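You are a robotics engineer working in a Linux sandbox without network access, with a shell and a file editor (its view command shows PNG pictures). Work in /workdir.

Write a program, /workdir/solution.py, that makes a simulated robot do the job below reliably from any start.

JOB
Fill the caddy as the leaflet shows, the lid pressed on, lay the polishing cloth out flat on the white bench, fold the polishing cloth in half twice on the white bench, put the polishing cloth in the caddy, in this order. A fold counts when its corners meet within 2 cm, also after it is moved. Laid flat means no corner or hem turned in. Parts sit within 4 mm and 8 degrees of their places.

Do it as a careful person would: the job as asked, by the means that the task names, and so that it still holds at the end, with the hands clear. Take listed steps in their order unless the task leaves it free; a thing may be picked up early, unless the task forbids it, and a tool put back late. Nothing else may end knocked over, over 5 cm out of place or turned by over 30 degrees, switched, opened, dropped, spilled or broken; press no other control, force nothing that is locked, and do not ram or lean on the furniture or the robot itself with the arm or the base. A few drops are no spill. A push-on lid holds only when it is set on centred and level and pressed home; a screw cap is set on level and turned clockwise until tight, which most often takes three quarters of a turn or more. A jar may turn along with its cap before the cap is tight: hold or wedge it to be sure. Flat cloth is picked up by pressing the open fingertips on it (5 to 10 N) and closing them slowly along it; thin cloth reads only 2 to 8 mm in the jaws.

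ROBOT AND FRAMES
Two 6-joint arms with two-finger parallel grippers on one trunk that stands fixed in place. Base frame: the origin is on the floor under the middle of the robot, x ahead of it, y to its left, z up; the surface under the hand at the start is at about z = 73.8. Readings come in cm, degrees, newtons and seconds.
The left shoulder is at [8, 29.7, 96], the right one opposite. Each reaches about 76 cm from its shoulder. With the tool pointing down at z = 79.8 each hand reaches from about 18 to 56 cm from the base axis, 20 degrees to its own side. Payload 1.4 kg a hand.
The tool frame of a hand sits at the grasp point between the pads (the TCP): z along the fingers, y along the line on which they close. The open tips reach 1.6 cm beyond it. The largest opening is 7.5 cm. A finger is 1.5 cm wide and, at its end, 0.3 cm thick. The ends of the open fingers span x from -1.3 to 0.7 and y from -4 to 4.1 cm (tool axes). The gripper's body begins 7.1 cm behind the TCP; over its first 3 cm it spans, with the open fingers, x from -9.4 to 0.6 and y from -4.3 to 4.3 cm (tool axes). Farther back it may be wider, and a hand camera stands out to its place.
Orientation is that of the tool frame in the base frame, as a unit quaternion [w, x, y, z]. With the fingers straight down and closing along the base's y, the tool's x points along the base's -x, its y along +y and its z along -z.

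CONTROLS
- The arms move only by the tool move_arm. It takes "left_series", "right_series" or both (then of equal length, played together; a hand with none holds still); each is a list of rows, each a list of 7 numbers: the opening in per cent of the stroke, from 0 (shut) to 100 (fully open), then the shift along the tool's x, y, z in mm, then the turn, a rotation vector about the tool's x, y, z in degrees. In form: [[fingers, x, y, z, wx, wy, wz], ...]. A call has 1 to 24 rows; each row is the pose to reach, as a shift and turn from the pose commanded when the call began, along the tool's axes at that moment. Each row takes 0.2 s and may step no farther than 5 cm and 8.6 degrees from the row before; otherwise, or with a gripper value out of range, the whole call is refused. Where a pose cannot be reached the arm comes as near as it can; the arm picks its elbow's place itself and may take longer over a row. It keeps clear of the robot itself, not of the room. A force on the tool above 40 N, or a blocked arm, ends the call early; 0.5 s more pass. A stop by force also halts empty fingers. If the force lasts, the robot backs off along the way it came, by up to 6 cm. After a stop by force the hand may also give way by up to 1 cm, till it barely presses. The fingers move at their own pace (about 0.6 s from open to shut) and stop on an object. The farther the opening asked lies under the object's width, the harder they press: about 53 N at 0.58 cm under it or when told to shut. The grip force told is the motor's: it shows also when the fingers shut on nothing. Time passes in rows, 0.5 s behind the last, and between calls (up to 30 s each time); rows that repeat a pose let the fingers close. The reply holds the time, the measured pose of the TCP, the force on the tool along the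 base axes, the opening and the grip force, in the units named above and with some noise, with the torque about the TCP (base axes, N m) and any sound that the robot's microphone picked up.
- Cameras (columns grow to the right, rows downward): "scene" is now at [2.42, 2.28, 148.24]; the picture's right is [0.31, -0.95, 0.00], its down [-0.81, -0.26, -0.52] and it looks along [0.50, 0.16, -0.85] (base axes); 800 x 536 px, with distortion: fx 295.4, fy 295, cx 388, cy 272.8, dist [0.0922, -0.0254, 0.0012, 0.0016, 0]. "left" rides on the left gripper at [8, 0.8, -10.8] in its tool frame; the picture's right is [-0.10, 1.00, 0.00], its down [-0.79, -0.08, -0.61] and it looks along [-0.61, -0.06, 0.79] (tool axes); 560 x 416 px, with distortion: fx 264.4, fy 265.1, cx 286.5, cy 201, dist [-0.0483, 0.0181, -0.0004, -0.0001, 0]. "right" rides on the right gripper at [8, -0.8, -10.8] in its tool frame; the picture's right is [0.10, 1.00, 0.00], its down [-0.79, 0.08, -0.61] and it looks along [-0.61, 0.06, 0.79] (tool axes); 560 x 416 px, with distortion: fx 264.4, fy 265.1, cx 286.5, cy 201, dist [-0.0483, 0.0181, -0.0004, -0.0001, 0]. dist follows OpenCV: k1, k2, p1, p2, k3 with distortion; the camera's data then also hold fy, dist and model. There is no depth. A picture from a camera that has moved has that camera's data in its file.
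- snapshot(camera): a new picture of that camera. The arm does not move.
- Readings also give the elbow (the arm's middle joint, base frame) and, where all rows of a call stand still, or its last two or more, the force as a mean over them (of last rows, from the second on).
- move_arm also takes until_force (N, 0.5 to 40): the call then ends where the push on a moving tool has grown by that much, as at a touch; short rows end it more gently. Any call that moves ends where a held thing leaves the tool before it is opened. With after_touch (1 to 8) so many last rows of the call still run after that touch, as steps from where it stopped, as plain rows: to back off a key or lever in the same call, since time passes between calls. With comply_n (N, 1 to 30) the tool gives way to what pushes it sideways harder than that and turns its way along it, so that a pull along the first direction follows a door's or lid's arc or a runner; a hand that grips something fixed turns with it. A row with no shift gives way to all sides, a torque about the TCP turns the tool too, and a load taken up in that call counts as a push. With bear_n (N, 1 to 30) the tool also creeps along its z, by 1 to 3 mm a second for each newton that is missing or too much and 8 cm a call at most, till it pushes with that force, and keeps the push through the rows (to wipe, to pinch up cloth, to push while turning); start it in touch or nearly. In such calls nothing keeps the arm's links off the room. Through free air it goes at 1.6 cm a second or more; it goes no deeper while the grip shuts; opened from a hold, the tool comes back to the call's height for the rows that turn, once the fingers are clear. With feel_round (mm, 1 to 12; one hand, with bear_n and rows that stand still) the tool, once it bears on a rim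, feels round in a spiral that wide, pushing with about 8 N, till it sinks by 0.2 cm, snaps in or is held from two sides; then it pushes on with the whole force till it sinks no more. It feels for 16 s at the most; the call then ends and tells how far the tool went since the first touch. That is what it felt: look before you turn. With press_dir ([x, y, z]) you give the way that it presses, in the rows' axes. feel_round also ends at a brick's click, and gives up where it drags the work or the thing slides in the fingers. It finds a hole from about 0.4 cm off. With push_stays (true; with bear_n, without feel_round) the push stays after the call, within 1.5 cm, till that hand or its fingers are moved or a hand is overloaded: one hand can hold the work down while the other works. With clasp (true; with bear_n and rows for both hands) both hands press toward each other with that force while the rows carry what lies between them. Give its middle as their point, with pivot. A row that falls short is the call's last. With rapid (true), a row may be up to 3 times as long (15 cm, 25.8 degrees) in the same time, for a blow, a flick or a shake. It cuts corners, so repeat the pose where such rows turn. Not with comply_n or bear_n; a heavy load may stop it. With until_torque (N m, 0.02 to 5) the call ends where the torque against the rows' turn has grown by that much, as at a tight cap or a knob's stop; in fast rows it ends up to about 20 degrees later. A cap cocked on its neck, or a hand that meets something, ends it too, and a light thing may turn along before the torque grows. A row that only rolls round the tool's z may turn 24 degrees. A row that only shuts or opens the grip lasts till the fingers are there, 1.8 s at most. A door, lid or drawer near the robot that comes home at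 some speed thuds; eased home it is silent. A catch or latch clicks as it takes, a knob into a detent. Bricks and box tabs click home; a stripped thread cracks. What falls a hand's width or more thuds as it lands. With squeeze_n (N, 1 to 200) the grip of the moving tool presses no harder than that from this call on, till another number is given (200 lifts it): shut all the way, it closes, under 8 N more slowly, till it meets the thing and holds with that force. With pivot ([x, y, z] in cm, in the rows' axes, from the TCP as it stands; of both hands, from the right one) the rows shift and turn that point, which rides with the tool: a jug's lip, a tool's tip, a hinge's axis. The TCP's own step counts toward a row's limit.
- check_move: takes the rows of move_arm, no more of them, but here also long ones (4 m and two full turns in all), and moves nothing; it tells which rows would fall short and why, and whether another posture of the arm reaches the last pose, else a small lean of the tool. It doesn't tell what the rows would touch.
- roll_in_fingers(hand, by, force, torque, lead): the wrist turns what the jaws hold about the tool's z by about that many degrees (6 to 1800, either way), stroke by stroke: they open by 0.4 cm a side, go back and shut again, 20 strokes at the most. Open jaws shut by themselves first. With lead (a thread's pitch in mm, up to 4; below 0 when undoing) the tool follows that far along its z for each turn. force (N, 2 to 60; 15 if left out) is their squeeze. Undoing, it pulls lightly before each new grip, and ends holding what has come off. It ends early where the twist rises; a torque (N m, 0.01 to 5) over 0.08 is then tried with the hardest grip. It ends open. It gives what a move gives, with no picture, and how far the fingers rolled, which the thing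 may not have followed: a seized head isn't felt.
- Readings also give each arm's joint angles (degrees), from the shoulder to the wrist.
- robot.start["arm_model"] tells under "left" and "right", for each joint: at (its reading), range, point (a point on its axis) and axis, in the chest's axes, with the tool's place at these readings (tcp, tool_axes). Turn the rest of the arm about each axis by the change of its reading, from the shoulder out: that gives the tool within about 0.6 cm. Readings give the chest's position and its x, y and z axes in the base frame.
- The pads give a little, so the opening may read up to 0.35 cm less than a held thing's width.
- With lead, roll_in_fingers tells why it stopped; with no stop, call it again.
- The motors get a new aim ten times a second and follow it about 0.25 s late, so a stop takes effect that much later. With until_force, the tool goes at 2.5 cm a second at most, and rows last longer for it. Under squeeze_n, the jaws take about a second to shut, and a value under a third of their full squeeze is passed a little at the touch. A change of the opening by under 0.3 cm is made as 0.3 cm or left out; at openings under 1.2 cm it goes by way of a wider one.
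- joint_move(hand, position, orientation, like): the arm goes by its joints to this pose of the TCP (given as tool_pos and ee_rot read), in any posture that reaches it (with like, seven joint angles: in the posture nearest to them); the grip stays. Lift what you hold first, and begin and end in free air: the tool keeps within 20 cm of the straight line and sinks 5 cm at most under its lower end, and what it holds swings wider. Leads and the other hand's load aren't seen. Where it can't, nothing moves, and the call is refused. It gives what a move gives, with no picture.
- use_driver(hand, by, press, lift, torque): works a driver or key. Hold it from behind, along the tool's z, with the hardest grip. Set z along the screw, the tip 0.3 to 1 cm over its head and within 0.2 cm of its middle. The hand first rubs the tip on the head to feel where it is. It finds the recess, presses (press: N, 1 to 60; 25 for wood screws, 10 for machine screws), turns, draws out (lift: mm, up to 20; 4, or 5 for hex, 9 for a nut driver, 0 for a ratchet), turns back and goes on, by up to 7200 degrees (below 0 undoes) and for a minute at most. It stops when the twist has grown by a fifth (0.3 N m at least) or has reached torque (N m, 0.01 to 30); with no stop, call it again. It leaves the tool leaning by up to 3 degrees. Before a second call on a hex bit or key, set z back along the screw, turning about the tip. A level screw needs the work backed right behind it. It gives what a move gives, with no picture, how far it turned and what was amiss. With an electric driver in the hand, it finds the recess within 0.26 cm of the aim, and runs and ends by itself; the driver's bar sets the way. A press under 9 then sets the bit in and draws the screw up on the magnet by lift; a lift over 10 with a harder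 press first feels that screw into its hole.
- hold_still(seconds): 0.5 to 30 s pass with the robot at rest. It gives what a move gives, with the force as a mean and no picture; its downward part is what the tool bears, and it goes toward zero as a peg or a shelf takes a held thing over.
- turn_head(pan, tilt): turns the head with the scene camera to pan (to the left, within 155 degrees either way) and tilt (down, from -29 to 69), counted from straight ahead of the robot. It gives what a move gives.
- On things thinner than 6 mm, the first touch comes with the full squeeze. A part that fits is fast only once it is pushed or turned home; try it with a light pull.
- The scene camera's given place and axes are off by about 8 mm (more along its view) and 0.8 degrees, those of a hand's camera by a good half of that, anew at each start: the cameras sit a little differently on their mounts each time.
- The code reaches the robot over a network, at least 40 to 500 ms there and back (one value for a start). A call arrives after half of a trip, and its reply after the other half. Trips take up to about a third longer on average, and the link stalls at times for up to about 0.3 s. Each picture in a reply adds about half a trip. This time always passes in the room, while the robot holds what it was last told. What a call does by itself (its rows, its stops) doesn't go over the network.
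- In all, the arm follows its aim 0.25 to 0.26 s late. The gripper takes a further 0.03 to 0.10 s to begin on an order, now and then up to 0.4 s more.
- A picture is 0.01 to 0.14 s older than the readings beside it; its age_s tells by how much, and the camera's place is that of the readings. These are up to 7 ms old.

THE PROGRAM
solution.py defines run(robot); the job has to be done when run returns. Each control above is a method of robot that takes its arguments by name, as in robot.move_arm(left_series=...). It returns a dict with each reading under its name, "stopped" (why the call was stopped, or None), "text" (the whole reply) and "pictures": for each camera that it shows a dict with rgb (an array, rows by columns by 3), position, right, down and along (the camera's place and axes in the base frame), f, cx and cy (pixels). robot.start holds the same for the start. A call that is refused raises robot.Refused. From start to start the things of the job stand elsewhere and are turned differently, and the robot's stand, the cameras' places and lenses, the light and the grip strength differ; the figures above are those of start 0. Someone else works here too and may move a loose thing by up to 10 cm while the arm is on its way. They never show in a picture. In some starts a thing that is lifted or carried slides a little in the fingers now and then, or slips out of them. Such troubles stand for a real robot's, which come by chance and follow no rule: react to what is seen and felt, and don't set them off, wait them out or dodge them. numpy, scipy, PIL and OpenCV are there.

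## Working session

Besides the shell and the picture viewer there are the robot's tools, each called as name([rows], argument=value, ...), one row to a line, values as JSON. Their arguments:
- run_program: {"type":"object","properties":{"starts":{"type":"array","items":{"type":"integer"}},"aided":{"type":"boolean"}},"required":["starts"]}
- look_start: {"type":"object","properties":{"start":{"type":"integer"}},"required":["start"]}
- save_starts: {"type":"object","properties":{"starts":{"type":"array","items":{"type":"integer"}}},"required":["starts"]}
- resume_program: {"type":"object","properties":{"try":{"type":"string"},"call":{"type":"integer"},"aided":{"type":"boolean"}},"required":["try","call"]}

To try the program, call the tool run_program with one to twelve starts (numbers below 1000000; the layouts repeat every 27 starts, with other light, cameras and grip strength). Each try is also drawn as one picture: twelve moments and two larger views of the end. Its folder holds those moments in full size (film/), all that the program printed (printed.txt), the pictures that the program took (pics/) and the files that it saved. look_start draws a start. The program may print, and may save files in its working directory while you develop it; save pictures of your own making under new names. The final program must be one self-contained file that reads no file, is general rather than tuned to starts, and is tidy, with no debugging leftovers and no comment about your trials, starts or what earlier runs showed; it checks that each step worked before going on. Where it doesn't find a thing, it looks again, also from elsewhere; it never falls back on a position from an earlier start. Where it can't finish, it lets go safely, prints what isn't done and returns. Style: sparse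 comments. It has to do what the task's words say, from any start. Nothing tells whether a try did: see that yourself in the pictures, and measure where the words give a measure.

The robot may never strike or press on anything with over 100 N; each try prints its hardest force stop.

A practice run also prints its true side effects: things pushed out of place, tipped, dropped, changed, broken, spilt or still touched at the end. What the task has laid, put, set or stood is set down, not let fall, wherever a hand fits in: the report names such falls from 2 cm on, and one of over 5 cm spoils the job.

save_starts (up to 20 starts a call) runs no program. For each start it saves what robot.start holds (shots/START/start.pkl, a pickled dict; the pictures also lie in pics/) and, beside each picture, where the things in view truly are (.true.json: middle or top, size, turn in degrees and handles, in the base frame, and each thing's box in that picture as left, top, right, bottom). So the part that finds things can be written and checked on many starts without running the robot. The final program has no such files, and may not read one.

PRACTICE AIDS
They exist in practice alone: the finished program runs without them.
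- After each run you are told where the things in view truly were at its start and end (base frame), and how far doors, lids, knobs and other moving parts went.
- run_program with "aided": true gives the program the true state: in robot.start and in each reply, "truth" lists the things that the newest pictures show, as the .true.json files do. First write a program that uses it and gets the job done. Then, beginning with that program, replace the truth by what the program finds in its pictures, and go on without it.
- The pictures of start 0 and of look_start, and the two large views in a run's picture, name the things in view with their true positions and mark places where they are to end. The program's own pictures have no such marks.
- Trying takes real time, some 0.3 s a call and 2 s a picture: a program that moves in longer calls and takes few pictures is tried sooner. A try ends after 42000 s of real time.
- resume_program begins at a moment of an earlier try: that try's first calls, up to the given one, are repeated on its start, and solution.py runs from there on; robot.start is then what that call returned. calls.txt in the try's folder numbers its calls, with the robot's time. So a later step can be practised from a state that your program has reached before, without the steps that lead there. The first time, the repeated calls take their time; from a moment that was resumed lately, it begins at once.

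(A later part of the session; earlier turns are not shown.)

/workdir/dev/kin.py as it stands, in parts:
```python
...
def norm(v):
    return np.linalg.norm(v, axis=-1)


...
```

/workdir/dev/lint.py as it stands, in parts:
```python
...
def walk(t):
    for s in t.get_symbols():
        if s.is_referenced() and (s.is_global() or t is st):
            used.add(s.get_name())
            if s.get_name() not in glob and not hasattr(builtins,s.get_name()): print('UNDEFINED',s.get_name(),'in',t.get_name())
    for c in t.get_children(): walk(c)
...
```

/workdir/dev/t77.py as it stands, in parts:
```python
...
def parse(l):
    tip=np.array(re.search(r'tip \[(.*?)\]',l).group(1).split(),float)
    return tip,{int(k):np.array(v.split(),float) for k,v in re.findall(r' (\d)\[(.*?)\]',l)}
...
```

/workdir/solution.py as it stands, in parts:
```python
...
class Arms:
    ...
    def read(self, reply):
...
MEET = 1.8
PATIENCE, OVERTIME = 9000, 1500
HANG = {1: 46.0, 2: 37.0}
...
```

```bash
cd /workdir/dev; sed -n 2690,2800p ../solution.py; echo ......; sed -n 3085,3208p ../solution.py
```

```text
    def plan_trail(self, turns, runs, half, grip, ending):
        """The best way to lower the hanging cloth while drawing it along, so that it trails out flat.

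        Gives the ways, which go on as the ending says, and the corner that will lie behind each hand."""
        hands = [hand for hand in HANDS if self.has_cloth(hand)]
        across, trials = self.site[:3, 1], []
        drop = HANG[len(hands)] - 10
        for turn, aside, run, drag in itertools.product(turns, (0, 3, -3, 6, -6), runs, (12, 8, 4)):
            way = rot_z(turn) @ self.site[:3, 0]
            middle = self.site[:3, 3] + way * run + across * aside
            strip = plane_grid(pose(rot_z(heading(way)), middle), half, 1)
            start = strip[0] - way * drag
            cost = self.crowding(strip.reshape(-1, 3)) + max(0, 2 - self.distance(start + UP, ["cloth"]).min())
            cost += max(0, self.overhang(start)) * (len(hands) == 1)
            cost += (aside / 4) ** 2 + (3 * run / np.ptp(runs)) ** 2 - 2 * abs(way @ across) - drag / 2
            trials.append((cost, way, middle - way * half[0], drag))
        best = (np.inf,)
        for cost, way, hem, drag in sorted(trials, key=by_score):
            if cost + 3 < best[0]:
                ways, corners = {}, {}
                for hand in hands:
                    out = across * SIDE[hand] * (len(hands) - 1)
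                    corners[hand] = Corner(hem + out * half[1], -out, way)
                    azimuth, tilt = self.stance[hand][3:5]
                    azimuth += wrap(heading(way) + 90 - azimuth, 180)
                    ways[hand] = [stance_at(corners[hand].at(grip.aside, x, drop + z), azimuth, tilt) for x, z in ((-drag, 2), (4, -2.7))]
                    ways[hand] += ending(corners[hand], azimuth)
                strain, ways = self.choose(ways, 24 if grip.bank else 80, pinching=False)
                best = min(best, (cost + strain, ways, corners), key=by_score)
        if np.isinf(best[0]):
            raise Slip("there is no way to lay the cloth")
        return best[1:]

    def settle(self, ways):
        """Goes to the start of the ways and lets the hanging cloth swing out."""
        self.carry({hand: way[:1] for hand, way in ways.items()}, 1.2, free=True)
        self.read(self.robot.hold_still(seconds=2.5))

    def onto(self, corner, grip, azimuth, course):
        """The way on which a held hem comes down onto a corner, with the fingers pointing ever more toward the cloth."""
        azimuth += wrap(heading(corner.inward) + 90 - azimuth, 180)
        bank = grip.bank * np.sign(left_of(toward(azimuth)) @ corner.inward)
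        return [stance_at(corner.at(grip.aside, grip.short + back, grip.low + z), azimuth, bank=bank * share) for back, z, share in course]

    def lay(self, hands, turns, grip):
        def ending(corner, azimuth):
            return self.onto(Corner(corner.at(0, length), corner.along, -corner.inward), grip, azimuth, ((6, 3.5, 0.7), (0, 0, 1)))

        length = HANG[len(hands)] - 7
        width = self.span() + 2 * grip.aside if len(hands) == 2 else 12.0
        ways, corners = self.plan_trail(turns, range(-6, 9, 3), (length / 2, width / 2), grip, ending)
        self.settle(ways)
        self.carry({hand: way[1:] for hand, way in ways.items()})
        self.let_go(hands, corners[hands[0]].inward)
        return {hand: way[-1, :3] for hand, way in ways.items()}

    def spread(self, outline, luck):
        """Lifts the cloth by one or two tips and lays it down again, more open and with its other side up."""
        hold, ways = self.best_hold(outline, luck)
        by_hem = isinstance(hold.get("left"), Corner)
        squares = {hand: 0.6 if by_hem else tip.square for hand, tip in hold.items()}
        self.released = [(tip.point, 0.0) for tip in hold.values()]
        if by_hem:
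            self.take_hem(ways, hold)
        for hand in [] if by_hem else sorted(hold, key=lambda hand: -squares[hand]):
            self.take_tip(hand, ways[hand][0], hold[hand])
        self.carry({hand: way[1:3] for hand, way in ways.items()})
        if len(hold) == 2:
            self.stretch()
        hands = [hand for hand in hold if self.has_cloth(hand)]
        if not hands:
            raise Slip("the cloth has slipped")
        for hand in set(hold) - set(hands):
            self.jaws(hand, 4.0)
            self.park([hand])
        if len(hands) == 2 and outline.area > 0.45 * CLOTH_SIDE ** 2:
            a, b = hold["left"].point, hold["right"].point
            behind = (outline.points.mean(0) - a) @ left_of(a - b) > 0
            ends = self.lay(hands, [180 * behind], HEM if by_hem else TIP)
        else:
            ends = self.lay(hands, range(0, 360, 180 if len(hands) == 2 else 30), TIP)
        self.released = [(ends[hand], squares[hand]) for hand in hands]

    def skim(self, hand, stance, outward):
        """Opens the jaws on the cloth: one finger pins it, while the other skims outward over it."""
        gaps = np.linspace(self.grip[hand], STROKE, 12)[1:]
        clear = self.distance(stance[:3] + UP + np.outer(1.1 * gaps, outward), ["cloth"]) > 1.3
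        gaps = gaps[:max(4, np.argmin([*clear, False]))]
        self.touch(hand, stance, 6)
        self.bear({hand: [(moved(self.stance[hand], outward * 0.6 * gap), gap) for gap in gaps]}, 6)
        self.stance[hand] = moved(stance, outward * 0.6 * gaps[-1])
        self.carry({hand: [moved(self.stance[hand], UP * 4), drawn_back(stance)]})

    def smooth(self, corner, lack):
        """Looks closely at a corner and strokes it open if need be."""
        start = stance_at(self.grounded(corner.point + corner.diagonal * 5), heading(corner.diagonal) + 90)
        _, ways = min((self.choose({hand: [start]}, 28, flip=0.5) for hand in HANDS), key=by_score)
        if not ways:
            return
        (hand, (start,)), = ways.items()
        start[5] = -3 * np.sign(left_of(toward(start[3])) @ corner.diagonal)
        outward = np.sign(start[5]) * left_of(toward(start[3]))
        self.make_way(ways)
        self.hover(hand, start, 0.5)
        for run, aside in ((min(2.4 * lack + 2, 8.5), 0), (5, 0.5), (4.5, -0.5)) if lack > TURNED_IN else ((4.5, 0),):
            outline = self.close_look(hand, corner.point)
            found = outline.corner(corner) or corner
            if not 0.7 < outline.lack(found) < lack + 2:
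                break
            start[:3] = self.grounded(found.at(0.7 + aside, 0.7 - aside) - outward * (run - 1))
......
        if cost > 30:
            raise Blocked("the cloth lies badly for folding")
        grip, corner, mate, pin = plan
        self.make_way({grip.hand: [grip.watching(mate)]})
        self.hover(grip.hand, grip.watching(mate), WIDE)
        mate = self.find_corner(grip, mate)
        if not mate:
            raise Slip("the cloth wasn't where it had been seen")
        self.lay_over(grip, self.take_pinned(grip, corner, pin), mate)
        self.close_fold([grip.hand], mate)

    def leeway(self):
        """Grows with the time spent."""
        spent = self.state["clock"] / PATIENCE
        return 0.4 * spent ** 2 if spent < 1 else np.inf

    def stow(self, outline):
        """Takes the folded cloth a step toward the tray while its corners meet. Gives whether it lies well there."""
        loose = max(outline.hem(self.sides[0]), key=lambda corner: corner.point @ self.sides[1])
        self.sides[:] = -loose.inward, -loose.along
        if self.past_tray(outline.points).min() < 0:
            raise Misfold("the cloth has fallen onto the caddy")
        cost, *plan = self.plan_stow(loose)
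        if cost > 5:
            better, *shove = self.plan_shove(loose)
            if better + 1 < cost:
                ways, turn = shove
                self.shove(ways)
                self.sides[:] = [rot_z(turn) @ side for side in self.sides]
                return False
        if np.isinf(cost):
            raise Blocked("the folded cloth can't be brought to the caddy")
        if self.corners_apart(loose) > MEET + self.leeway() + 0.2:
            raise Misfold("the cloth's corners don't meet")
        grip, corner, index, pin = plan
        corner = self.take_pinned(grip, corner, pin)
        for stage in (slice(1), slice(1, len(RAISE))):
            way = stowing(grip, corner, self.tray_corners(corner.spin)[index])
            self.lead({grip.hand: way[stage]})
            self.sync(grip.hand)
            self.make_way({grip.hand: way})
        self.overview()
        place = self.tray_corners(corner.spin)[index]
        ways = {grip.hand: stowing(grip, corner, place)[len(RAISE):]}
        self.settle(ways)
        self.lead(ways, 1.0)
        self.let_go([grip.hand], -place.diagonal)
        outline = self.see_cloth(stowed=True)
        loose = min((corner for corner, _ in outline.hems()), key=lambda corner: norm(corner.point - place.point))
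        self.untidy = self.corners_apart(loose.shifted(-0.7 * UP)) if self.past_tray(outline.points).max() < 1.3 else np.inf
        if self.untidy > MEET + self.leeway():
            raise Misfold("the cloth doesn't lie neatly in the caddy")
        return True

    def put_down(self):
        """After a mishap: lowers what the hands hold of the cloth onto the bench."""
        hands = [hand for hand in HANDS if self.has_cloth(hand)]
        if hands:
            self.carry({hand: [np.r_[self.grounded(self.stance[hand]) + UP * 1.5, self.stance[hand][3:]]] for hand in hands})
            self.let_go(hands, np.zeros(3))

    def lay_flat(self, outline, anew):
        """Lifts and lays the cloth till it lies flat with no corner or hem turned in. Gives its outline."""
        things = np.array([self.world.place(name)[:2, 3] for name in self.world.riders(None)])
        if things.shape != self.things.shape or np.abs(things - self.things).max() > 1:
            self.site, self.things = self.find_site(), things
        area = 0.0
        for lays in range(30):
            try:
                if outline.flaw([]) < 1 + 0.03 * lays and (lays or not anew):
                    outline = self.tidy(outline)
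                    if outline.flaw([]) < 1.2 + 0.03 * lays and all(outline.lack(corner) < TURNED_IN for corner, _ in outline.hems()):
                        return outline
                self.stale, area = (self.stale + 1) * (abs(outline.area - area) < 40), outline.area
                self.spread(outline, lambda: self.dice.normal(0, 0.03 + 0.06 * self.stale))
            except Slip as slip:
                self.put_down()
            outline = self.see_cloth()
        raise Trouble("the cloth doesn't lie flat")

    def pack_cloth(self):
        """Takes the cloth on, step by step, from whatever state it is seen in."""
        sides, stuck = self.sides, 0
        while True:
            outline, astray = self.see_cloth(), stuck > 3
            while sides and (astray or outline.flaw(sides) > 2.4):
                sides.pop()
            try:
                if not sides:
                    self.fold_once(self.lay_flat(outline, astray))
                elif len(sides) == 1:
                    self.fold_again(outline)
                elif self.stow(outline):
                    return
                stuck = 0
            except Misfold as misfold:
                sides.clear()
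            except Slip as slip:
                stuck = stuck % 4 + 1 + isinstance(slip, Blocked)
                self.put_down()


# ---------------------------------------------------------------- the job

def run(robot):
    rig = Folder(robot)
    undone = list(PARTS) + ["cloth"]
    try:
        rig.find_room()
        for hand in HANDS:
            rig.calibrate(hand)
        for name in PARTS:
            rig.fit(name)
            undone.remove(name)
        rig.pack_cloth()
        if rig.untidy > 2:
            print("The cloth is put away, but its corners may be over 2 cm apart.")
    except (Trouble, robot.Refused) as trouble:
        print(f"Stopped, as {trouble}. Not packed: {', '.join(undone)}.")
        with contextlib.suppress(Trouble, robot.Refused):
            rig.unload()
            rig.put_down()
    if "bench" in rig.world.slot:
        rig.park()
```

```bash
cd /workdir/dev; cat build.py; grep -n "except .* as " -A3 ../solution.py | head -70; grep -n "def jaws" -A8 ../solution.py; grep -n "def edges" -A22 ../solution.py | grep -n "eye"
```

```text
import sys,re,os
mods=['kin','view','shapes','body','world','find','rig','parts']+[m for m in ('outline','hands','cloth') if os.path.exists(f'/workdir/dev/{m}.py')]
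final=sys.argv[1]=='final'
src=''.join(open(f'/workdir/dev/{m}.py').read() for m in mods+(['job'] if final else sys.argv[1:]+['cdbg','debug']))
if final: src=re.sub(r'(?m)^ *dbg\(.*\n','',src)
compile(src,'solution.py','exec')
import ast,collections
tree=ast.parse(''.join(open(f'/workdir/dev/{m}.py').read() for m in mods));cls={c.name:c for c in tree.body if isinstance(c,ast.ClassDef)};names=[];attrs=set();c=cls['Folder']
while c:
    names+=[f.name for f in c.body if isinstance(f,ast.FunctionDef)];attrs|={a.attr for a in ast.walk(c) if isinstance(a,ast.Attribute) and isinstance(a.ctx,ast.Store) and getattr(a.value,'id','')=='self'};c=c.bases and cls[c.bases[0].id]
top=[n.name for n in tree.body if isinstance(n,(ast.FunctionDef,ast.ClassDef))]+[t.id for n in tree.body if isinstance(n,ast.Assign) for t in n.targets if isinstance(t,ast.Name)]
dup=[n for L in (names+list(attrs),top) for n,k in collections.Counter(L).items() if k>1 and n!='__init__']
assert not dup,dup
open('/workdir/solution.py','w').write(src);print(src.count('\n'),'lines')
1834:            except Slip as slip:
1835-                self.mishaps.append((hand, self.tool(hand)))
1836-                in_pocket = np.isfinite(off) and not self.world.riders(hand)
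1837-                self.unload()
--
3160:            except Slip as slip:
3161-                self.put_down()
3162-            outline = self.see_cloth()
3163-        raise Trouble("the cloth doesn't lie flat")
--
3180:            except Misfold as misfold:
3181-                sides.clear()
3182:            except Slip as slip:
3183-                stuck = stuck % 4 + 1 + isinstance(slip, Blocked)
3184-                self.put_down()
3185-
--
3202:    except (Trouble, robot.Refused) as trouble:
3203-        print(f"Stopped, as {trouble}. Not packed: {', '.join(undone)}.")
3204-        with contextlib.suppress(Trouble, robot.Refused):
3205-            rig.unload()
1204:    def jaws(self, hand, grip, rows=2, **options):
1205-        return self.play({hand: [(self.order[hand], grip)] * rows}, **options)
1206-
1207-    def detours(self, hand, ends):
1208-        """Ways by the joints between two sets of readings, from the lowest to the most roundabout."""
1209-        for out in (0, 9):
1210-            for height, draw_in in ((0, 0), (8, 0), (12, 0), (16, 0), (20, 0), (25, 0), (25, 0.3), (34, 0.3)):
1211-                sides = []
1212-                for q in ends:
1:276:    def edges(self, eye):
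4:279-            c = (r0 + (r1 - r0) / (z1 - z0) * (eye[2] - z0)) / max(norm(eye[:2]), 1e-6)
7:282-                    d = toward(heading(eye) + side * np.degrees(np.arccos(c)))
10:285-        way = P[:, None] + unit(eye - P)[:, None] * np.geomspace(0.15, 10, 18)[:, None]
25:307:    def edges(self, eye):
27:309-        eye = eye - middle
28:310-        parts = list(self.top) if eye[2] > self.half[2] else []
32:314-                if a * eye[i] > self.half[i] or b * eye[j] > self.half[j]:
43:325:    def edges(self, eye):
51:333:    def edges(self, eye):
52:334-        parts = [shape.edges(apply(inv(T), eye)) for shape, T in self.members]
62:344:    def edges(self, eye):
63:345-        P, D = self.shape.edges(eye)
```

```bash
cd /workdir/dev; grep -n "def off_axis" -A90 ../solution.py
```

```text
1767:    def off_axis(self, hand, name):
1768-        """How far a slim part's middle leans off its pocket's axis, seen from above. Forgets the part if it isn't there."""
1769-        def support(lean):
1770-            T = self.seat(name) @ waist @ pose(rot_vec(lean)) @ inv(waist)
1771-            self.world.put(name, T, [0.08, 0.08, 0.05, 1, 1, 0], "caddy")
1772-            return self.observe(view, name, commit=False) - 0.02 * lean.any()
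1773-
1774-        waist, middle, close = pose(p=UP * POCKET_DEPTH / 2), UP * SHAPES[name].height / 2, False
1775-        self.world.put(name, self.seat(name), on="caddy")
1776-        with contextlib.suppress(Blocked):
1777-            close = any(self.peer(hand, apply(self.seat(name), middle), far, 5) for far in (26, 34, 44))
1778-        for camera in [hand] * close + [None]:
1779-            if not camera:
1780-                self.park()
1781-            view = self.look(camera)
1782-            self.see_seat(view, None)
1783-            if support(max([np.zeros(3)] + [6.5 * toward(way) for way in range(0, 360, 45)], key=support)) > 0.52:
1784-                self.observe(view, name)
1785-                return norm(apply(inv(self.seat(name)) @ self.world.place(name), middle)[:2])
1786-        self.world.forget(name)
1787-        return np.inf
1788-
1789-    def unload(self):
1790-        """After a mishap: puts down what a hand may still hold."""
1791-        for name, hand in [(name, hand) for hand in HANDS for name in self.world.riders(hand)]:
1792-            if self.gap(hand) > 1.0:
1793-                tool, here = self.tool(hand), self.world.place(name)
1794-                R = rot_vec(np.degrees(np.cross(here[:3, 2], UP)) * (here[2, 2] > 0.9)) @ here[:3, :3]
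1795-                drop = -(SHAPES[name].corners @ R[2]).min()
1796-                for spot in sorted(self.free_spots(name, 6), key=lambda spot: norm(spot - here[:3, 3])):
1797-                    T = pose(rot_z(heading(spot - arm_root(hand)) - heading(tool[:3, 3] - arm_root(hand))) @ R, spot + UP * drop)
1798-                    q = self.solve(hand, self.tool_for(hand, name, T))
1799-                    if q is not None and self.room(hand, [q], self.gap(hand) + 1)[0] > 0.3:
1800-                        self.set_down(hand, name, T)
1801-                        break
1802-                else:
1803-                    self.land(hand, name, pose(here[:3, :3], np.r_[here[:2, 3], self.world.level + drop]))
1804-            self.world.forget(name)
1805-
1806-    def find_lid_on_tin(self):
1807-        """A lid that has slipped from the fingers may lie loose on the tin."""
1808-        self.park()
1809-        view, T = self.look(), shifted(self.seat("lid"), UP * 0.5)
1810-        top = view.project(apply(T, BALL * [1.5, 1.5, 0] + UP * SHAPES["lid"].height))
1811-        if sample(colour_maps(view)["green"], top).mean() > 0.5:
1812-            self.world.put("lid", T, [0.4, 0.4, 0.2, 3, 3, 0], "caddy")
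1813-            self.observe(view, "lid")
1814-
1815-    def fit(self, name):
1816-        """Brings one part to its place and sees that it sits there."""
1817-        self.mishaps, hand, off = [], HANDS[0], np.inf
1818-        for attempt in range(12):
1819-            if name not in self.world.on:
1820-                self.survey(("caddy", name))
1821-            try:
1822-                hand, grasp, turn, relay = self.plan(name)
1823-                self.pick(hand, name, grasp)
1824-                off = np.inf
1825-                if relay is not None:
1826-                    self.set_down(hand, name, relay @ pose(rot_z(turn)))
1827-                    continue
1828-                if name == "lid":
1829-                    self.cap(hand, turn)
1830-                else:
1831-                    self.insert(hand, name, turn)
1832-                if self.seated(hand, name):
1833-                    off = self.off_axis(hand, name) if name == "brush" else 0.0
1834-            except Slip as slip:
1835-                self.mishaps.append((hand, self.tool(hand)))
1836-                in_pocket = np.isfinite(off) and not self.world.riders(hand)
1837-                self.unload()
1838-                off = self.off_axis(hand, name) if in_pocket else np.inf
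1839-                if name == "lid" and name not in self.world.on:
1840-                    self.find_lid_on_tin()
1841-                self.survey(("caddy", name))
1842-            if off < 0.33:
1843-                return
1844-            if np.isfinite(off) and attempt > 6:
1845-                print(f"The {name} is in its pocket, but may lean by over 4 mm.")
1846-                return
1847-        raise Trouble(f"the {name} isn't in its place")
1848-
1849-
1850-# ---------------------------------------------------------------- the cloth's outline
1851-
1852-CLOTH_SIDE = 29.7
1853-FOLDED = 14.4
1854-
1855-
1856-def left_of(v):
1857-    return np.cross(UP, v)
```

```bash
cd /workdir/dev; python - <<'E'
s=open('build.py').read()
a="compile(src,'solution.py','exec')"
if ' as (slip' not in s:
    s=s.replace(a,"if final: src=re.sub(r' as (slip|misfold):',':',src)\n"+a,1)
    open('build.py','w').write(s)
E
python build.py final; python lint.py; grep -nw "slip\|misfold" ../solution.py | head; cp ../solution.py final_full.py
```

```text
3208 lines
UNDEFINED slip in pack_cloth
unused globals []
unused methods []
stored never read []
self attrs undefined ['aside', 'bank', 'bite', 'end', 'low', 'short', 'start', 'tilt']
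unused local edges {'eye'}
long lines 0 144
3183:                stuck = stuck % 4 + 1 + isinstance(slip, Blocked)
```

```bash
cd /workdir/dev; python - <<'E'
s=open('build.py').read()
bad="if final: src=re.sub(r' as (slip|misfold):',':',src)\n"
good='''if final:
    import ast
    lines=src.split('\\n')
    for h in ast.walk(ast.parse(src)):
        if isinstance(h,ast.ExceptHandler) and h.name and not any(isinstance(n,ast.Name) and n.id==h.name for n in ast.walk(h)):
            lines[h.lineno-1]=lines[h.lineno-1].replace(f' as {h.name}:',':')
    src='\\n'.join(lines)
'''
assert bad in s
open('build.py','w').write(s.replace(bad,good))
E
python build.py final; python lint.py; grep -nw "slip\|misfold" ../solution.py; cp ../solution.py final_full.py
sed -i 's/^PATIENCE, OVERTIME = 9000, 1500/PATIENCE, OVERTIME = 4500, 700/; s/return 0.4 \* spent \*\* 2/return 0.1 * spent ** 2/' ../solution.py; diff final_full.py ../solution.py; cp ../solution.py final_short.py; cd ..; python -c "import solution; print(solution.run)"
```

```text
3208 lines
unused globals []
unused methods []
stored never read []
self attrs undefined ['aside', 'bank', 'bite', 'end', 'low', 'short', 'start', 'tilt']
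unused local edges {'eye'}
long lines 0 144
3182:            except Slip as slip:
3183:                stuck = stuck % 4 + 1 + isinstance(slip, Blocked)
2441c2441
< PATIENCE, OVERTIME = 9000, 1500
---
> PATIENCE, OVERTIME = 4500, 700
3099c3099
<         return 0.4 * spent ** 2 if spent < 1 else np.inf
---
>         return 0.1 * spent ** 2 if spent < 1 else np.inf
<function run at 0x7f2f900eb7e0>
```

run_program(starts=[310,311,312,313,314,315,316,317,318,319,320,321])

```text
start 310: the program ran to its end; ended at 1508 s after 693 calls; force stops 0; side effects: none; picture: runs/147_start310/film.png
truly, at the start (base frame, cm): caddy middle [46.6, -20.2, 75.6], turned -76.0 degrees; beeswax tin middle [49.7, 26.5, 76.3], turned -121.0 degrees; round wax brush middle [31.2, -4.3, 79.6], turned 30.0 degrees; small oil flask middle [47.0, 7.0, 78.2], turned -4.0 degrees; cork block middle [35.0, 3.6, 76.5], turned 107.0 degrees; tin lid middle [38.8, 22.8, 74.6], turned -49.0 degrees; polishing cloth middle [34.1, 40.9, 76.1], its own corners [[38.1, 38.1, 74.2], [41.9, 45.0, 76.2], [31.1, 41.5, 79.4], [23.0, 36.2, 74.2]], 21% lying open; white bench top [56.2, 13.3, 74.1], turned -80.0 degrees; caddy top [42.7, -21.1, 74.7], turned -76.0 degrees; brush stand middle [51.7, -0.8, 75.3], turned -80.0 degrees
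truly, at the end (base frame, cm): caddy middle [46.5, -20.2, 75.6], turned -76.0 degrees; beeswax tin middle [55.2, -10.7, 76.9], turned -115.0 degrees; round wax brush middle [56.6, -15.8, 80.2], turned -7.0 degrees; small oil flask middle [57.6, -20.1, 78.8], turned 30.0 degrees; cork block middle [58.9, -25.3, 77.1], turned 102.0 degrees; tin lid middle [55.2, -10.7, 78.8], turned -84.0 degrees; polishing cloth middle [43.3, -20.8, 75.1], its own corners [[37.2, -28.5, 75.2], [37.6, -28.6, 74.9], [38.1, -28.9, 76.2], [37.9, -29.4, 75.3]], 27% lying open; white bench top [56.2, 13.3, 74.1], turned -80.0 degrees; caddy top [42.6, -21.2, 74.7], turned -76.0 degrees

start 311: the program ran to its end; ended at 1452 s after 822 calls; force stops 0; side effects: none; picture: runs/147_start311/film.png
truly, at the start (base frame, cm): caddy middle [50.2, -36.1, 76.1], turned -97.0 degrees; beeswax tin middle [51.2, 0.6, 76.8], turned 15.0 degrees; round wax brush middle [64.7, -13.8, 80.1], turned -127.0 degrees; small oil flask middle [34.9, -18.2, 78.7], turned 148.0 degrees; cork block middle [42.6, -12.4, 77.0], turned 74.0 degrees; tin lid middle [37.1, 2.1, 75.1], turned -96.0 degrees; polishing cloth middle [47.1, 21.7, 76.9], its own corners [[51.0, 19.1, 74.7], [58.5, 24.7, 77.2], [47.0, 27.3, 74.7], [37.0, 15.6, 74.7]], 21% lying open; white bench top [63.0, -1.7, 74.6], turned -94.0 degrees; caddy top [46.2, -35.6, 75.2], turned -97.0 degrees; brush stand middle [55.2, -14.1, 75.8], turned -94.0 degrees
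truly, at the end (base frame, cm): caddy middle [50.2, -36.1, 76.1], turned -97.0 degrees; beeswax tin middle [61.7, -30.3, 77.4], turned -26.0 degrees; round wax brush middle [61.2, -35.4, 80.7], turned -154.0 degrees; small oil flask middle [60.7, -39.9, 79.3], turned 59.0 degrees; cork block middle [59.9, -45.2, 77.6], turned 83.0 degrees; tin lid middle [61.7, -30.3, 79.3], turned -143.0 degrees; polishing cloth middle [46.5, -34.7, 75.6], its own corners [[37.6, -39.8, 75.5], [38.6, -40.3, 75.9], [38.5, -39.8, 76.0], [37.7, -39.7, 75.3]], 26% lying open; white bench top [63.0, -1.7, 74.6], turned -94.0 degrees; caddy top [46.2, -35.6, 75.2], turned -97.0 degrees

start 312: the program ran to its end; ended at 3033 s after 1273 calls; force stops 0; side effects: none; picture: runs/147_start312/film.png
truly, at the start (base frame, cm): caddy middle [42.0, -32.1, 75.5], turned -91.0 degrees; beeswax tin middle [47.7, 8.4, 76.2], turned -109.0 degrees; round wax brush middle [41.1, -14.2, 79.5], turned 171.0 degrees; small oil flask middle [57.3, 1.2, 78.1], turned -19.0 degrees; cork block middle [32.7, -3.9, 76.4], turned -162.0 degrees; tin lid middle [52.4, -6.5, 74.5], turned 87.0 degrees; polishing cloth middle [43.3, 31.1, 76.2], its own corners [[43.6, 26.4, 74.1], [51.1, 28.6, 75.0], [40.0, 34.3, 78.4], [31.0, 33.4, 74.1]], 20% lying open; white bench top [58.6, -1.3, 74.0], turned -89.0 degrees; caddy top [38.0, -32.0, 74.6], turned -91.0 degrees; brush stand middle [51.9, -14.5, 75.2], turned -89.0 degrees
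truly, at the end (base frame, cm): caddy middle [42.0, -32.1, 75.5], turned -91.0 degrees; beeswax tin middle [53.0, -25.2, 76.8], turned -140.0 degrees; round wax brush middle [52.7, -30.3, 80.1], turned 150.0 degrees; small oil flask middle [52.7, -34.9, 78.7], turned 20.0 degrees; cork block middle [52.7, -40.2, 77.0], turned 89.0 degrees; tin lid middle [53.0, -25.2, 78.7], turned 46.0 degrees; polishing cloth middle [38.4, -32.1, 75.6], its own corners [[43.0, -40.5, 74.7], [43.3, -40.6, 75.7], [43.5, -40.1, 75.8], [42.5, -40.0, 76.9]], 24% lying open; white bench top [58.6, -1.3, 74.0], turned -89.0 degrees; caddy top [38.0, -32.0, 74.6], turned -91.0 degrees

start 313: the program ran to its end; ended at 5018 s after 2365 calls; force stops 1, the hardest at 56 N; side effects: none; picture: runs/147_start313/film.png
truly, at the start (base frame, cm): caddy middle [54.6, -19.7, 75.7], turned 94.0 degrees; beeswax tin middle [45.6, 10.5, 76.4], turned 47.0 degrees; round wax brush middle [62.2, 10.4, 79.7], turned 76.0 degrees; small oil flask middle [38.2, 17.0, 78.3], turned -49.0 degrees; cork block middle [54.8, 17.3, 76.6], turned 5.0 degrees; tin lid middle [36.6, 6.4, 74.7], turned 66.0 degrees; polishing cloth middle [34.1, 40.9, 76.7], its own corners [[36.5, 37.6, 74.3], [43.2, 41.5, 76.1], [31.9, 44.9, 78.6], [22.1, 39.5, 74.3]], 18% lying open; white bench top [57.1, 13.8, 74.2], turned -76.0 degrees; caddy top [58.6, -19.4, 74.8], turned 94.0 degrees; brush stand middle [53.6, -0.5, 75.4], turned -76.0 degrees; leaflet middle [74.6, 19.9, 87.5], turned -76.0 degrees
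truly, at the end (base frame, cm): caddy middle [54.6, -19.6, 75.7], turned 93.0 degrees; beeswax tin middle [44.3, -27.5, 77.0], turned -2.0 degrees; round wax brush middle [43.9, -22.2, 80.3], turned 40.0 degrees; small oil flask middle [43.7, -17.8, 78.9], turned -86.0 degrees; cork block middle [43.4, -12.3, 77.2], turned -87.0 degrees; tin lid middle [44.3, -27.5, 78.9], turned 39.0 degrees; polishing cloth middle [58.6, -18.7, 75.3], its own corners [[50.9, -24.4, 75.7], [52.0, -25.5, 74.9], [52.4, -25.8, 77.6], [51.0, -24.5, 74.9]], 27% lying open; white bench top [57.1, 13.8, 74.2], turned -76.0 degrees; caddy top [58.6, -19.3, 74.8], turned 93.0 degrees
The cloth is put away, but its corners may be over 2 cm apart.

start 314: the program ran to its end; ended at 4731 s after 2207 calls; force stops 0; side effects: none; picture: runs/147_start314/film.png
truly, at the start (base frame, cm): caddy middle [47.4, -31.5, 75.7], turned -90.0 degrees; beeswax tin middle [50.6, 13.9, 76.4], turned -127.0 degrees; round wax brush middle [46.7, 5.1, 79.7], turned 15.0 degrees; small oil flask middle [45.8, -5.7, 78.3], turned 81.0 degrees; cork block middle [37.4, 3.9, 76.6], turned 77.0 degrees; tin lid middle [63.8, -4.3, 74.7], turned 92.0 degrees; polishing cloth middle [44.9, 33.1, 76.5], its own corners [[48.9, 29.6, 74.3], [54.6, 36.8, 75.3], [44.5, 38.0, 79.3], [33.2, 29.1, 74.3]], 19% lying open; white bench top [59.7, -1.7, 74.2], turned -96.0 degrees; caddy top [43.4, -31.5, 74.8], turned -90.0 degrees; brush stand middle [51.5, -13.9, 75.4], turned -96.0 degrees
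truly, at the end (base frame, cm): caddy middle [47.4, -31.5, 75.7], turned -90.0 degrees; beeswax tin middle [58.3, -24.2, 77.0], turned -117.0 degrees; round wax brush middle [58.1, -29.4, 80.3], turned -25.0 degrees; small oil flask middle [58.3, -33.8, 78.9], turned 11.0 degrees; cork block middle [58.1, -39.3, 77.2], turned 90.0 degrees; tin lid middle [58.3, -24.2, 78.9], turned 82.0 degrees; polishing cloth middle [43.4, -31.3, 75.4], its own corners [[35.8, -38.0, 76.1], [36.4, -37.7, 75.5], [35.9, -37.7, 75.2], [37.7, -38.0, 76.7]], 26% lying open; white bench top [59.7, -1.7, 74.2], turned -96.0 degrees; caddy top [43.4, -31.5, 74.8], turned -90.0 degrees
The cloth is put away, but its corners may be over 2 cm apart.

start 315: the program ran to its end; ended at 5290 s after 2507 calls; force stops 1, the hardest at 40 N; side effects: none; picture: runs/147_start315/film.png
truly, at the start (base frame, cm): caddy middle [28.1, -59.5, 76.4], turned -142.0 degrees; beeswax tin middle [43.5, -32.4, 77.1], turned -33.0 degrees; round wax brush middle [51.7, -34.7, 80.4], turned -126.0 degrees; small oil flask middle [33.0, -32.3, 79.0], turned -21.0 degrees; cork block middle [53.4, -48.4, 77.3], turned 43.0 degrees; tin lid middle [50.1, -24.4, 75.4], turned 141.0 degrees; polishing cloth middle [61.4, -2.0, 77.6], its own corners [[63.3, -5.7, 75.0], [71.6, -3.9, 76.4], [63.0, 3.1, 76.6], [49.0, -1.6, 75.0]], 17% lying open; white bench top [56.3, -39.1, 74.9], turned -126.0 degrees; caddy top [25.7, -56.4, 75.5], turned -142.0 degrees; brush stand middle [43.1, -45.6, 76.1], turned -126.0 degrees
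truly, at the end (base frame, cm): caddy middle [28.1, -59.5, 76.4], turned -142.0 degrees; beeswax tin middle [40.5, -63.6, 77.7], turned -67.0 degrees; round wax brush middle [36.4, -66.8, 81.0], turned -178.0 degrees; small oil flask middle [32.7, -69.6, 79.6], turned -123.0 degrees; cork block middle [28.7, -72.9, 77.9], turned 37.0 degrees; tin lid middle [40.5, -63.6, 79.6], turned 139.0 degrees; polishing cloth middle [52.1, -19.3, 75.5], its own corners [[62.1, -32.2, 75.4], [55.0, -4.9, 75.7], [53.6, -2.6, 75.0], [62.0, -29.8, 77.5]], 49% lying open; white bench top [56.3, -39.1, 74.9], turned -126.0 degrees; caddy top [25.7, -56.4, 75.5], turned -142.0 degrees; sawdust sack middle [-9.1, -86.3, 84.0]; black bag middle [-27.5, -76.8, 81.3]; base block middle [-44.1, -76.6, 90.1], turned -100.0 degrees; base block middle [-44.4, -76.7, 86.9], turned -99.0 degrees; base block middle [-44.7, -76.9, 83.7], turned -104.0 degrees; long plinth middle [-48.5, -61.7, 86.9], turned -106.0 degrees; base block middle [-45.1, -77.0, 80.5], turned -97.0 degrees
Stopped, as the cloth wasn't folded in a fair time. Not packed: cloth.

start 316: the program ran to its end; ended at 4976 s after 2317 calls; force stops 0; side effects: none; picture: runs/147_start316/film.png
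truly, at the start (base frame, cm): caddy middle [44.8, -38.7, 75.0], turned -86.0 degrees; beeswax tin middle [57.2, -14.7, 75.7], turned 81.0 degrees; round wax brush middle [58.4, -0.9, 79.0], turned -18.0 degrees; small oil flask middle [34.5, 8.4, 77.7], turned -97.0 degrees; cork block middle [37.7, -6.4, 75.9], turned -164.0 degrees; tin lid middle [46.6, -6.4, 74.1], turned 155.0 degrees; polishing cloth middle [42.0, 18.4, 76.0], its own corners [[45.0, 15.0, 73.6], [53.0, 18.5, 74.1], [42.2, 22.4, 76.7], [28.8, 17.0, 73.6]], 21% lying open; white bench top [56.6, -7.5, 73.5], turned -96.0 degrees; caddy top [40.8, -39.0, 74.1], turned -86.0 degrees; brush stand middle [48.4, -19.7, 74.7], turned -96.0 degrees; leaflet middle [75.6, -18.5, 86.8], turned -98.0 degrees
truly, at the end (base frame, cm): caddy middle [44.8, -38.7, 75.0], turned -86.0 degrees; beeswax tin middle [55.1, -30.8, 76.3], turned 55.0 degrees; round wax brush middle [55.4, -36.0, 79.6], turned -55.0 degrees; small oil flask middle [55.6, -40.4, 78.3], turned 56.0 degrees; cork block middle [56.2, -46.0, 76.5], turned 94.0 degrees; tin lid middle [55.1, -30.8, 78.2], turned 67.0 degrees; polishing cloth middle [41.2, -38.1, 74.6], its own corners [[34.2, -44.9, 74.2], [34.4, -45.1, 74.3], [34.4, -45.4, 74.7], [35.5, -45.2, 76.5]], 26% lying open; white bench top [56.6, -7.5, 73.5], turned -96.0 degrees; caddy top [40.8, -39.0, 74.1], turned -86.0 degrees
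The cloth is put away, but its corners may be over 2 cm apart.

start 317: the program ran to its end; ended at 1064 s after 555 calls; force stops 0; side effects: none; picture: runs/147_start317/film.png
truly, at the start (base frame, cm): caddy middle [54.7, -29.8, 75.5], turned -99.0 degrees; beeswax tin middle [55.5, 11.2, 76.2], turned 168.0 degrees; round wax brush middle [65.0, -6.9, 79.5], turned -145.0 degrees; small oil flask middle [67.5, 3.7, 78.2], turned -41.0 degrees; cork block middle [44.9, -8.5, 76.4], turned 156.0 degrees; tin lid middle [49.4, 1.6, 74.6], turned 81.0 degrees; polishing cloth middle [46.5, 22.4, 76.2], its own corners [[51.8, 20.7, 74.1], [56.8, 24.5, 76.7], [46.6, 27.8, 77.0], [34.5, 20.6, 74.1]], 21% lying open; white bench top [63.6, 0.8, 74.0], turned -89.0 degrees; caddy top [50.8, -29.2, 74.6], turned -99.0 degrees; brush stand middle [56.9, -12.3, 75.2], turned -89.0 degrees
truly, at the end (base frame, cm): caddy middle [54.7, -29.8, 75.5], turned -99.0 degrees; beeswax tin middle [66.5, -24.2, 76.8], turned 131.0 degrees; round wax brush middle [65.8, -29.4, 80.1], turned -162.0 degrees; small oil flask middle [65.0, -33.9, 78.8], turned -27.0 degrees; cork block middle [64.1, -39.2, 77.0], turned 79.0 degrees; tin lid middle [66.5, -24.2, 78.7], turned 44.0 degrees; polishing cloth middle [51.4, -28.9, 75.3], its own corners [[42.8, -34.1, 75.7], [43.5, -34.7, 75.4], [42.7, -33.9, 74.8], [43.0, -33.5, 75.5]], 26% lying open; white bench top [63.6, 0.8, 74.0], turned -89.0 degrees; caddy top [50.8, -29.2, 74.6], turned -99.0 degrees

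start 318: the program ran to its end; ended at 797 s after 415 calls; force stops 0; side effects: none; picture: runs/147_start318/film.png
truly, at the start (base frame, cm): caddy middle [48.9, -29.8, 75.7], turned 85.0 degrees; beeswax tin middle [57.4, 13.4, 76.4], turned -168.0 degrees; round wax brush middle [56.5, -3.1, 79.7], turned -52.0 degrees; small oil flask middle [39.2, 1.6, 78.4], turned 110.0 degrees; cork block middle [48.6, -1.1, 76.6], turned -41.0 degrees; tin lid middle [36.3, 15.2, 74.8], turned 3.0 degrees; polishing cloth middle [41.7, 32.4, 76.5], its own corners [[44.0, 28.5, 74.3], [51.4, 32.6, 76.1], [41.0, 37.0, 75.6], [31.4, 27.8, 74.3]], 19% lying open; white bench top [59.1, 3.0, 74.2], turned -87.0 degrees; caddy top [52.8, -30.2, 74.8], turned 85.0 degrees; brush stand middle [52.9, -10.3, 75.4], turned -87.0 degrees
truly, at the end (base frame, cm): caddy middle [49.0, -29.8, 75.7], turned 85.0 degrees; beeswax tin middle [37.5, -36.0, 77.0], turned 147.0 degrees; round wax brush middle [37.9, -30.8, 80.3], turned -87.0 degrees; small oil flask middle [38.4, -26.4, 79.0], turned 114.0 degrees; cork block middle [39.0, -21.1, 77.2], turned -95.0 degrees; tin lid middle [37.5, -36.0, 78.9], turned -73.0 degrees; polishing cloth middle [53.7, -30.1, 75.2], its own corners [[60.1, -37.4, 76.1], [59.4, -38.2, 75.9], [59.5, -38.1, 75.2], [59.9, -38.1, 75.0]], 27% lying open; white bench top [59.1, 3.0, 74.2], turned -87.0 degrees; caddy top [52.9, -30.2, 74.8], turned 85.0 degrees

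start 319: the program ran to its end; ended at 4915 s after 2441 calls; force stops 1, the hardest at 60 N; side effects: none; picture: runs/147_start319/film.png
truly, at the start (base frame, cm): caddy middle [37.8, -38.7, 74.8], turned -92.0 degrees; beeswax tin middle [59.3, -17.8, 75.5], turned -5.0 degrees; round wax brush middle [40.4, -19.7, 78.8], turned 166.0 degrees; small oil flask middle [34.5, -13.6, 77.4], turned -110.0 degrees; cork block middle [64.3, 2.1, 75.7], turned 156.0 degrees; tin lid middle [40.7, 4.2, 73.8], turned -155.0 degrees; polishing cloth middle [47.4, 19.4, 75.9], its own corners [[50.7, 15.6, 73.4], [56.8, 23.1, 76.2], [46.9, 23.5, 75.7], [34.1, 18.7, 73.4]], 22% lying open; white bench top [58.3, -10.1, 73.3], turned -98.0 degrees; caddy top [33.8, -38.5, 73.9], turned -92.0 degrees; brush stand middle [49.7, -22.1, 74.5], turned -98.0 degrees
truly, at the end (base frame, cm): caddy middle [37.9, -38.8, 74.8], turned -92.0 degrees; beeswax tin middle [48.9, -32.0, 76.1], turned -27.0 degrees; round wax brush middle [48.8, -37.1, 79.4], turned 144.0 degrees; small oil flask middle [48.6, -41.7, 78.0], turned 177.0 degrees; cork block middle [48.5, -47.0, 76.3], turned 88.0 degrees; tin lid middle [48.9, -32.0, 78.0], turned 112.0 degrees; polishing cloth middle [33.5, -38.6, 74.3], its own corners [[38.7, -46.7, 75.1], [38.4, -46.7, 74.0], [38.1, -47.2, 74.2], [38.6, -47.2, 74.2]], 27% lying open; white bench top [58.3, -10.1, 73.3], turned -98.0 degrees; caddy top [33.9, -38.6, 73.9], turned -92.0 degrees

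start 320: the program ran to its end; ended at 5218 s after 2419 calls; force stops 0; side effects: none; picture: runs/147_start320/film.png
truly, at the start (base frame, cm): caddy middle [40.2, -31.9, 75.1], turned -76.0 degrees; beeswax tin middle [32.4, -8.9, 75.8], turned 139.0 degrees; round wax brush middle [50.6, 0.8, 79.1], turned 162.0 degrees; small oil flask middle [23.0, -8.2, 77.7], turned -94.0 degrees; cork block middle [41.1, -1.0, 76.0], turned 49.0 degrees; tin lid middle [25.3, 3.2, 74.1], turned 42.0 degrees; polishing cloth middle [29.2, 25.9, 75.9], its own corners [[32.8, 21.6, 73.7], [36.8, 27.2, 74.3], [27.1, 28.2, 78.7], [17.3, 21.0, 73.7]], 22% lying open; white bench top [52.4, 2.7, 73.6], turned -84.0 degrees; caddy top [36.3, -32.8, 74.2], turned -76.0 degrees; brush stand middle [46.9, -11.0, 74.8], turned -84.0 degrees
truly, at the end (base frame, cm): caddy middle [40.2, -31.9, 75.1], turned -76.0 degrees; beeswax tin middle [49.1, -22.4, 76.4], turned 113.0 degrees; round wax brush middle [50.2, -27.4, 79.7], turned 137.0 degrees; small oil flask middle [51.3, -31.8, 78.3], turned 150.0 degrees; cork block middle [52.5, -36.9, 76.6], turned -76.0 degrees; tin lid middle [49.1, -22.4, 78.3], turned -14.0 degrees; polishing cloth middle [44.0, 10.6, 73.9], its own corners [[61.0, 22.1, 74.6], [54.0, -3.6, 73.7], [29.6, -1.7, 73.7], [33.2, 27.2, 73.7]], 90% lying open; white bench top [52.4, 2.7, 73.6], turned -84.0 degrees; caddy top [36.3, -32.8, 74.2], turned -76.0 degrees
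Stopped, as the cloth wasn't folded in a fair time. Not packed: cloth.

start 321: the program ran to its end; ended at 1719 s after 895 calls; force stops 0; side effects: none; picture: runs/147_start321/film.png
truly, at the start (base frame, cm): caddy middle [55.7, -30.8, 74.5], turned -94.0 degrees; beeswax tin middle [62.5, 6.9, 75.2], turned -14.0 degrees; round wax brush middle [51.8, 1.2, 78.5], turned 156.0 degrees; small oil flask middle [45.8, 6.7, 77.1], turned -110.0 degrees; cork block middle [42.5, -6.4, 75.4], turned -166.0 degrees; tin lid middle [60.6, -3.2, 73.5], turned 165.0 degrees; polishing cloth middle [38.9, 26.7, 75.1], its own corners [[41.6, 23.4, 73.1], [46.4, 29.5, 75.3], [38.6, 29.1, 79.7], [26.7, 23.9, 73.1]], 22% lying open; white bench top [62.0, 0.2, 73.0], turned -88.0 degrees; caddy top [51.7, -30.5, 73.6], turned -94.0 degrees; brush stand middle [55.6, -13.1, 74.2], turned -88.0 degrees
truly, at the end (base frame, cm): caddy middle [55.6, -30.8, 74.5], turned -94.0 degrees; beeswax tin middle [67.0, -24.4, 75.8], turned -58.0 degrees; round wax brush middle [66.5, -29.7, 79.1], turned 121.0 degrees; small oil flask middle [66.2, -34.1, 77.7], turned -105.0 degrees; cork block middle [65.7, -39.5, 76.0], turned 85.0 degrees; tin lid middle [67.0, -24.4, 77.7], turned 131.0 degrees; polishing cloth middle [52.3, -29.8, 74.1], its own corners [[44.2, -36.2, 73.7], [45.3, -36.4, 74.6], [44.7, -36.0, 74.7], [44.3, -35.4, 73.9]], 26% lying open; white bench top [62.0, 0.2, 73.0], turned -88.0 degrees; caddy top [51.6, -30.5, 73.6], turned -94.0 degrees
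```

```bash
cd /workdir/dev; cat > t129.py <<'E'
import numpy as np
from scipy.spatial.distance import pdist
D={310:([46.5,-20.2,-76],[[55.2,-10.7],[56.6,-15.8],[57.6,-20.1],[58.9,-25.3]],[[37.2,-28.5,75.2],[37.6,-28.6,74.9],[38.1,-28.9,76.2],[37.9,-29.4,75.3]]),
311:([50.2,-36.1,-97],[[61.7,-30.3],[61.2,-35.4],[60.7,-39.9],[59.9,-45.2]],[[37.6,-39.8,75.5],[38.6,-40.3,75.9],[38.5,-39.8,76.0],[37.7,-39.7,75.3]]),
312:([42.0,-32.1,-91],[[53.0,-25.2],[52.7,-30.3],[52.7,-34.9],[52.7,-40.2]],[[43.0,-40.5,74.7],[43.3,-40.6,75.7],[43.5,-40.1,75.8],[42.5,-40.0,76.9]]),
313:([54.6,-19.6,93],[[44.3,-27.5],[43.9,-22.2],[43.7,-17.8],[43.4,-12.3]],[[50.9,-24.4,75.7],[52.0,-25.5,74.9],[52.4,-25.8,77.6],[51.0,-24.5,74.9]]),
314:([47.4,-31.5,-90],[[58.3,-24.2],[58.1,-29.4],[58.3,-33.8],[58.1,-39.3]],[[35.8,-38.0,76.1],[36.4,-37.7,75.5],[35.9,-37.7,75.2],[37.7,-38.0,76.7]]),
315:([28.1,-59.5,-142],[[40.5,-63.6],[36.4,-66.8],[32.7,-69.6],[28.7,-72.9]],[[62.1,-32.2,75.4],[55.0,-4.9,75.7],[53.6,-2.6,75.0],[62.0,-29.8,77.5]]),
316:([44.8,-38.7,-86],[[55.1,-30.8],[55.4,-36.0],[55.6,-40.4],[56.2,-46.0]],[[34.2,-44.9,74.2],[34.4,-45.1,74.3],[34.4,-45.4,74.7],[35.5,-45.2,76.5]]),
317:([54.7,-29.8,-99],[[66.5,-24.2],[65.8,-29.4],[65.0,-33.9],[64.1,-39.2]],[[42.8,-34.1,75.7],[43.5,-34.7,75.4],[42.7,-33.9,74.8],[43.0,-33.5,75.5]]),
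318:([49.0,-29.8,85],[[37.5,-36.0],[37.9,-30.8],[38.4,-26.4],[39.0,-21.1]],[[60.1,-37.4,76.1],[59.4,-38.2,75.9],[59.5,-38.1,75.2],[59.9,-38.1,75.0]]),
319:([37.9,-38.8,-92],[[48.9,-32.0],[48.8,-37.1],[48.6,-41.7],[48.5,-47.0]],[[38.7,-46.7,75.1],[38.4,-46.7,74.0],[38.1,-47.2,74.2],[38.6,-47.2,74.2]]),
320:([40.2,-31.9,-76],[[49.1,-22.4],[50.2,-27.4],[51.3,-31.8],[52.5,-36.9]],[[61.0,22.1,74.6],[54.0,-3.6,73.7],[29.6,-1.7,73.7],[33.2,27.2,73.7]]),
321:([55.6,-30.8,-94],[[67.0,-24.4],[66.5,-29.7],[66.2,-34.1],[65.7,-39.5]],[[44.2,-36.2,73.7],[45.3,-36.4,74.6],[44.7,-36.0,74.7],[44.3,-35.4,73.9]])}
np.set_printoptions(precision=2,suppress=True)
for s,(c,P,C) in D.items():
    def off(a):
        a=np.radians(a);R=np.array([[np.cos(a),-np.sin(a)],[np.sin(a),np.cos(a)]])
        return np.linalg.norm((np.array(P)-c[:2])@R-np.c_[[-7.2,-2,2.5,7.91],[10.8]*4],axis=1)
    a=min(np.linspace(c[2]-.5,c[2]+.5,11),key=lambda a:(off(a)[[0,2,3]]**2).sum())
    C=np.array(C);print(s,off(a),'xy %.2f 3d %.2f'%(pdist(C[:,:2]).max(),pdist(C).max()),'01 02 03 12 13 23',pdist(C))
E
python t129.py; ls ../runs/147_start320 ../runs/147_start320/pics | head -30; ls ../runs/147_start320/pics | wc -l; nproc; tail -5 ../runs/147_start320/calls.txt | cut -c1-200
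```

```text
310 [0.1  0.15 0.05 0.03] xy 1.14 3d 1.42 01 02 03 12 13 23 [0.51 1.4  1.14 1.42 0.94 1.05]
311 [0.1  0.04 0.08 0.09] xy 1.12 3d 1.24 01 02 03 12 13 23 [1.19 1.03 0.24 0.52 1.24 1.07]
312 [0.07 0.15 0.07 0.1 ] xy 1.00 3d 2.31 01 02 03 12 13 23 [1.05 1.27 2.31 0.55 1.56 1.49]
313 [0.07 0.07 0.05 0.09] xy 2.05 3d 3.31 01 02 03 12 13 23 [1.75 2.8  0.81 2.75 1.41 3.31]
314 [0.15 0.09 0.15 0.16] xy 1.90 3d 2.36 01 02 03 12 13 23 [0.9  0.95 1.99 0.58 1.79 2.36]
315 [0.09 0.07 0.13 0.14] xy 30.80 3d 30.80 01 02 03 12 13 23 [28.21 30.8   3.19  2.78 25.93 28.58]
316 [0.   0.05 0.16 0.16] xy 1.33 3d 2.66 01 02 03 12 13 23 [0.3  0.73 2.66 0.5  2.46 2.12]
317 [0.11 0.13 0.01 0.1 ] xy 1.30 3d 1.30 01 02 03 12 13 23 [0.97 0.93 0.66 1.28 1.3  0.86]
318 [0.12 0.17 0.07 0.14] xy 1.06 3d 1.32 01 02 03 12 13 23 [1.08 1.29 1.32 0.71 1.03 0.45]
319 [0.06 0.06 0.06 0.07] xy 0.78 3d 1.19 01 02 03 12 13 23 [1.14 1.19 1.03 0.62 0.57 0.5 ]
320 [0.1  0.03 0.02 0.16] xy 39.40 3d 39.41 01 02 03 12 13 23 [26.65 39.41 28.28 24.47 37.17 29.12]
321 [0.09 0.07 0.03 0.06] xy 1.41 3d 1.58 01 02 03 12 13 23 [1.44 1.14 0.83 0.73 1.58 1.08]
../runs/147_start320:
calls.txt
film
film.png
pics
printed.txt
solution.py

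../runs/147_start320/pics:
000_left.json
000_left.png
000_right.json
000_right.png
000_scene.json
000_scene.png
001_left.json
001_left.png
002_right.json
002_right.png
007_scene.json
007_scene.png
010_scene.json
010_scene.png
013_left.json
013_left.png
015_left.json
015_left.png
019_right.json
019_right.png
022_right.json
598
2
2409 5203.1 s move_arm
2410 5204.3 s move_arm
2411 5207.3 s move_arm
2412 5212.5 s move_arm
2413 5217.6 s move_arm
```

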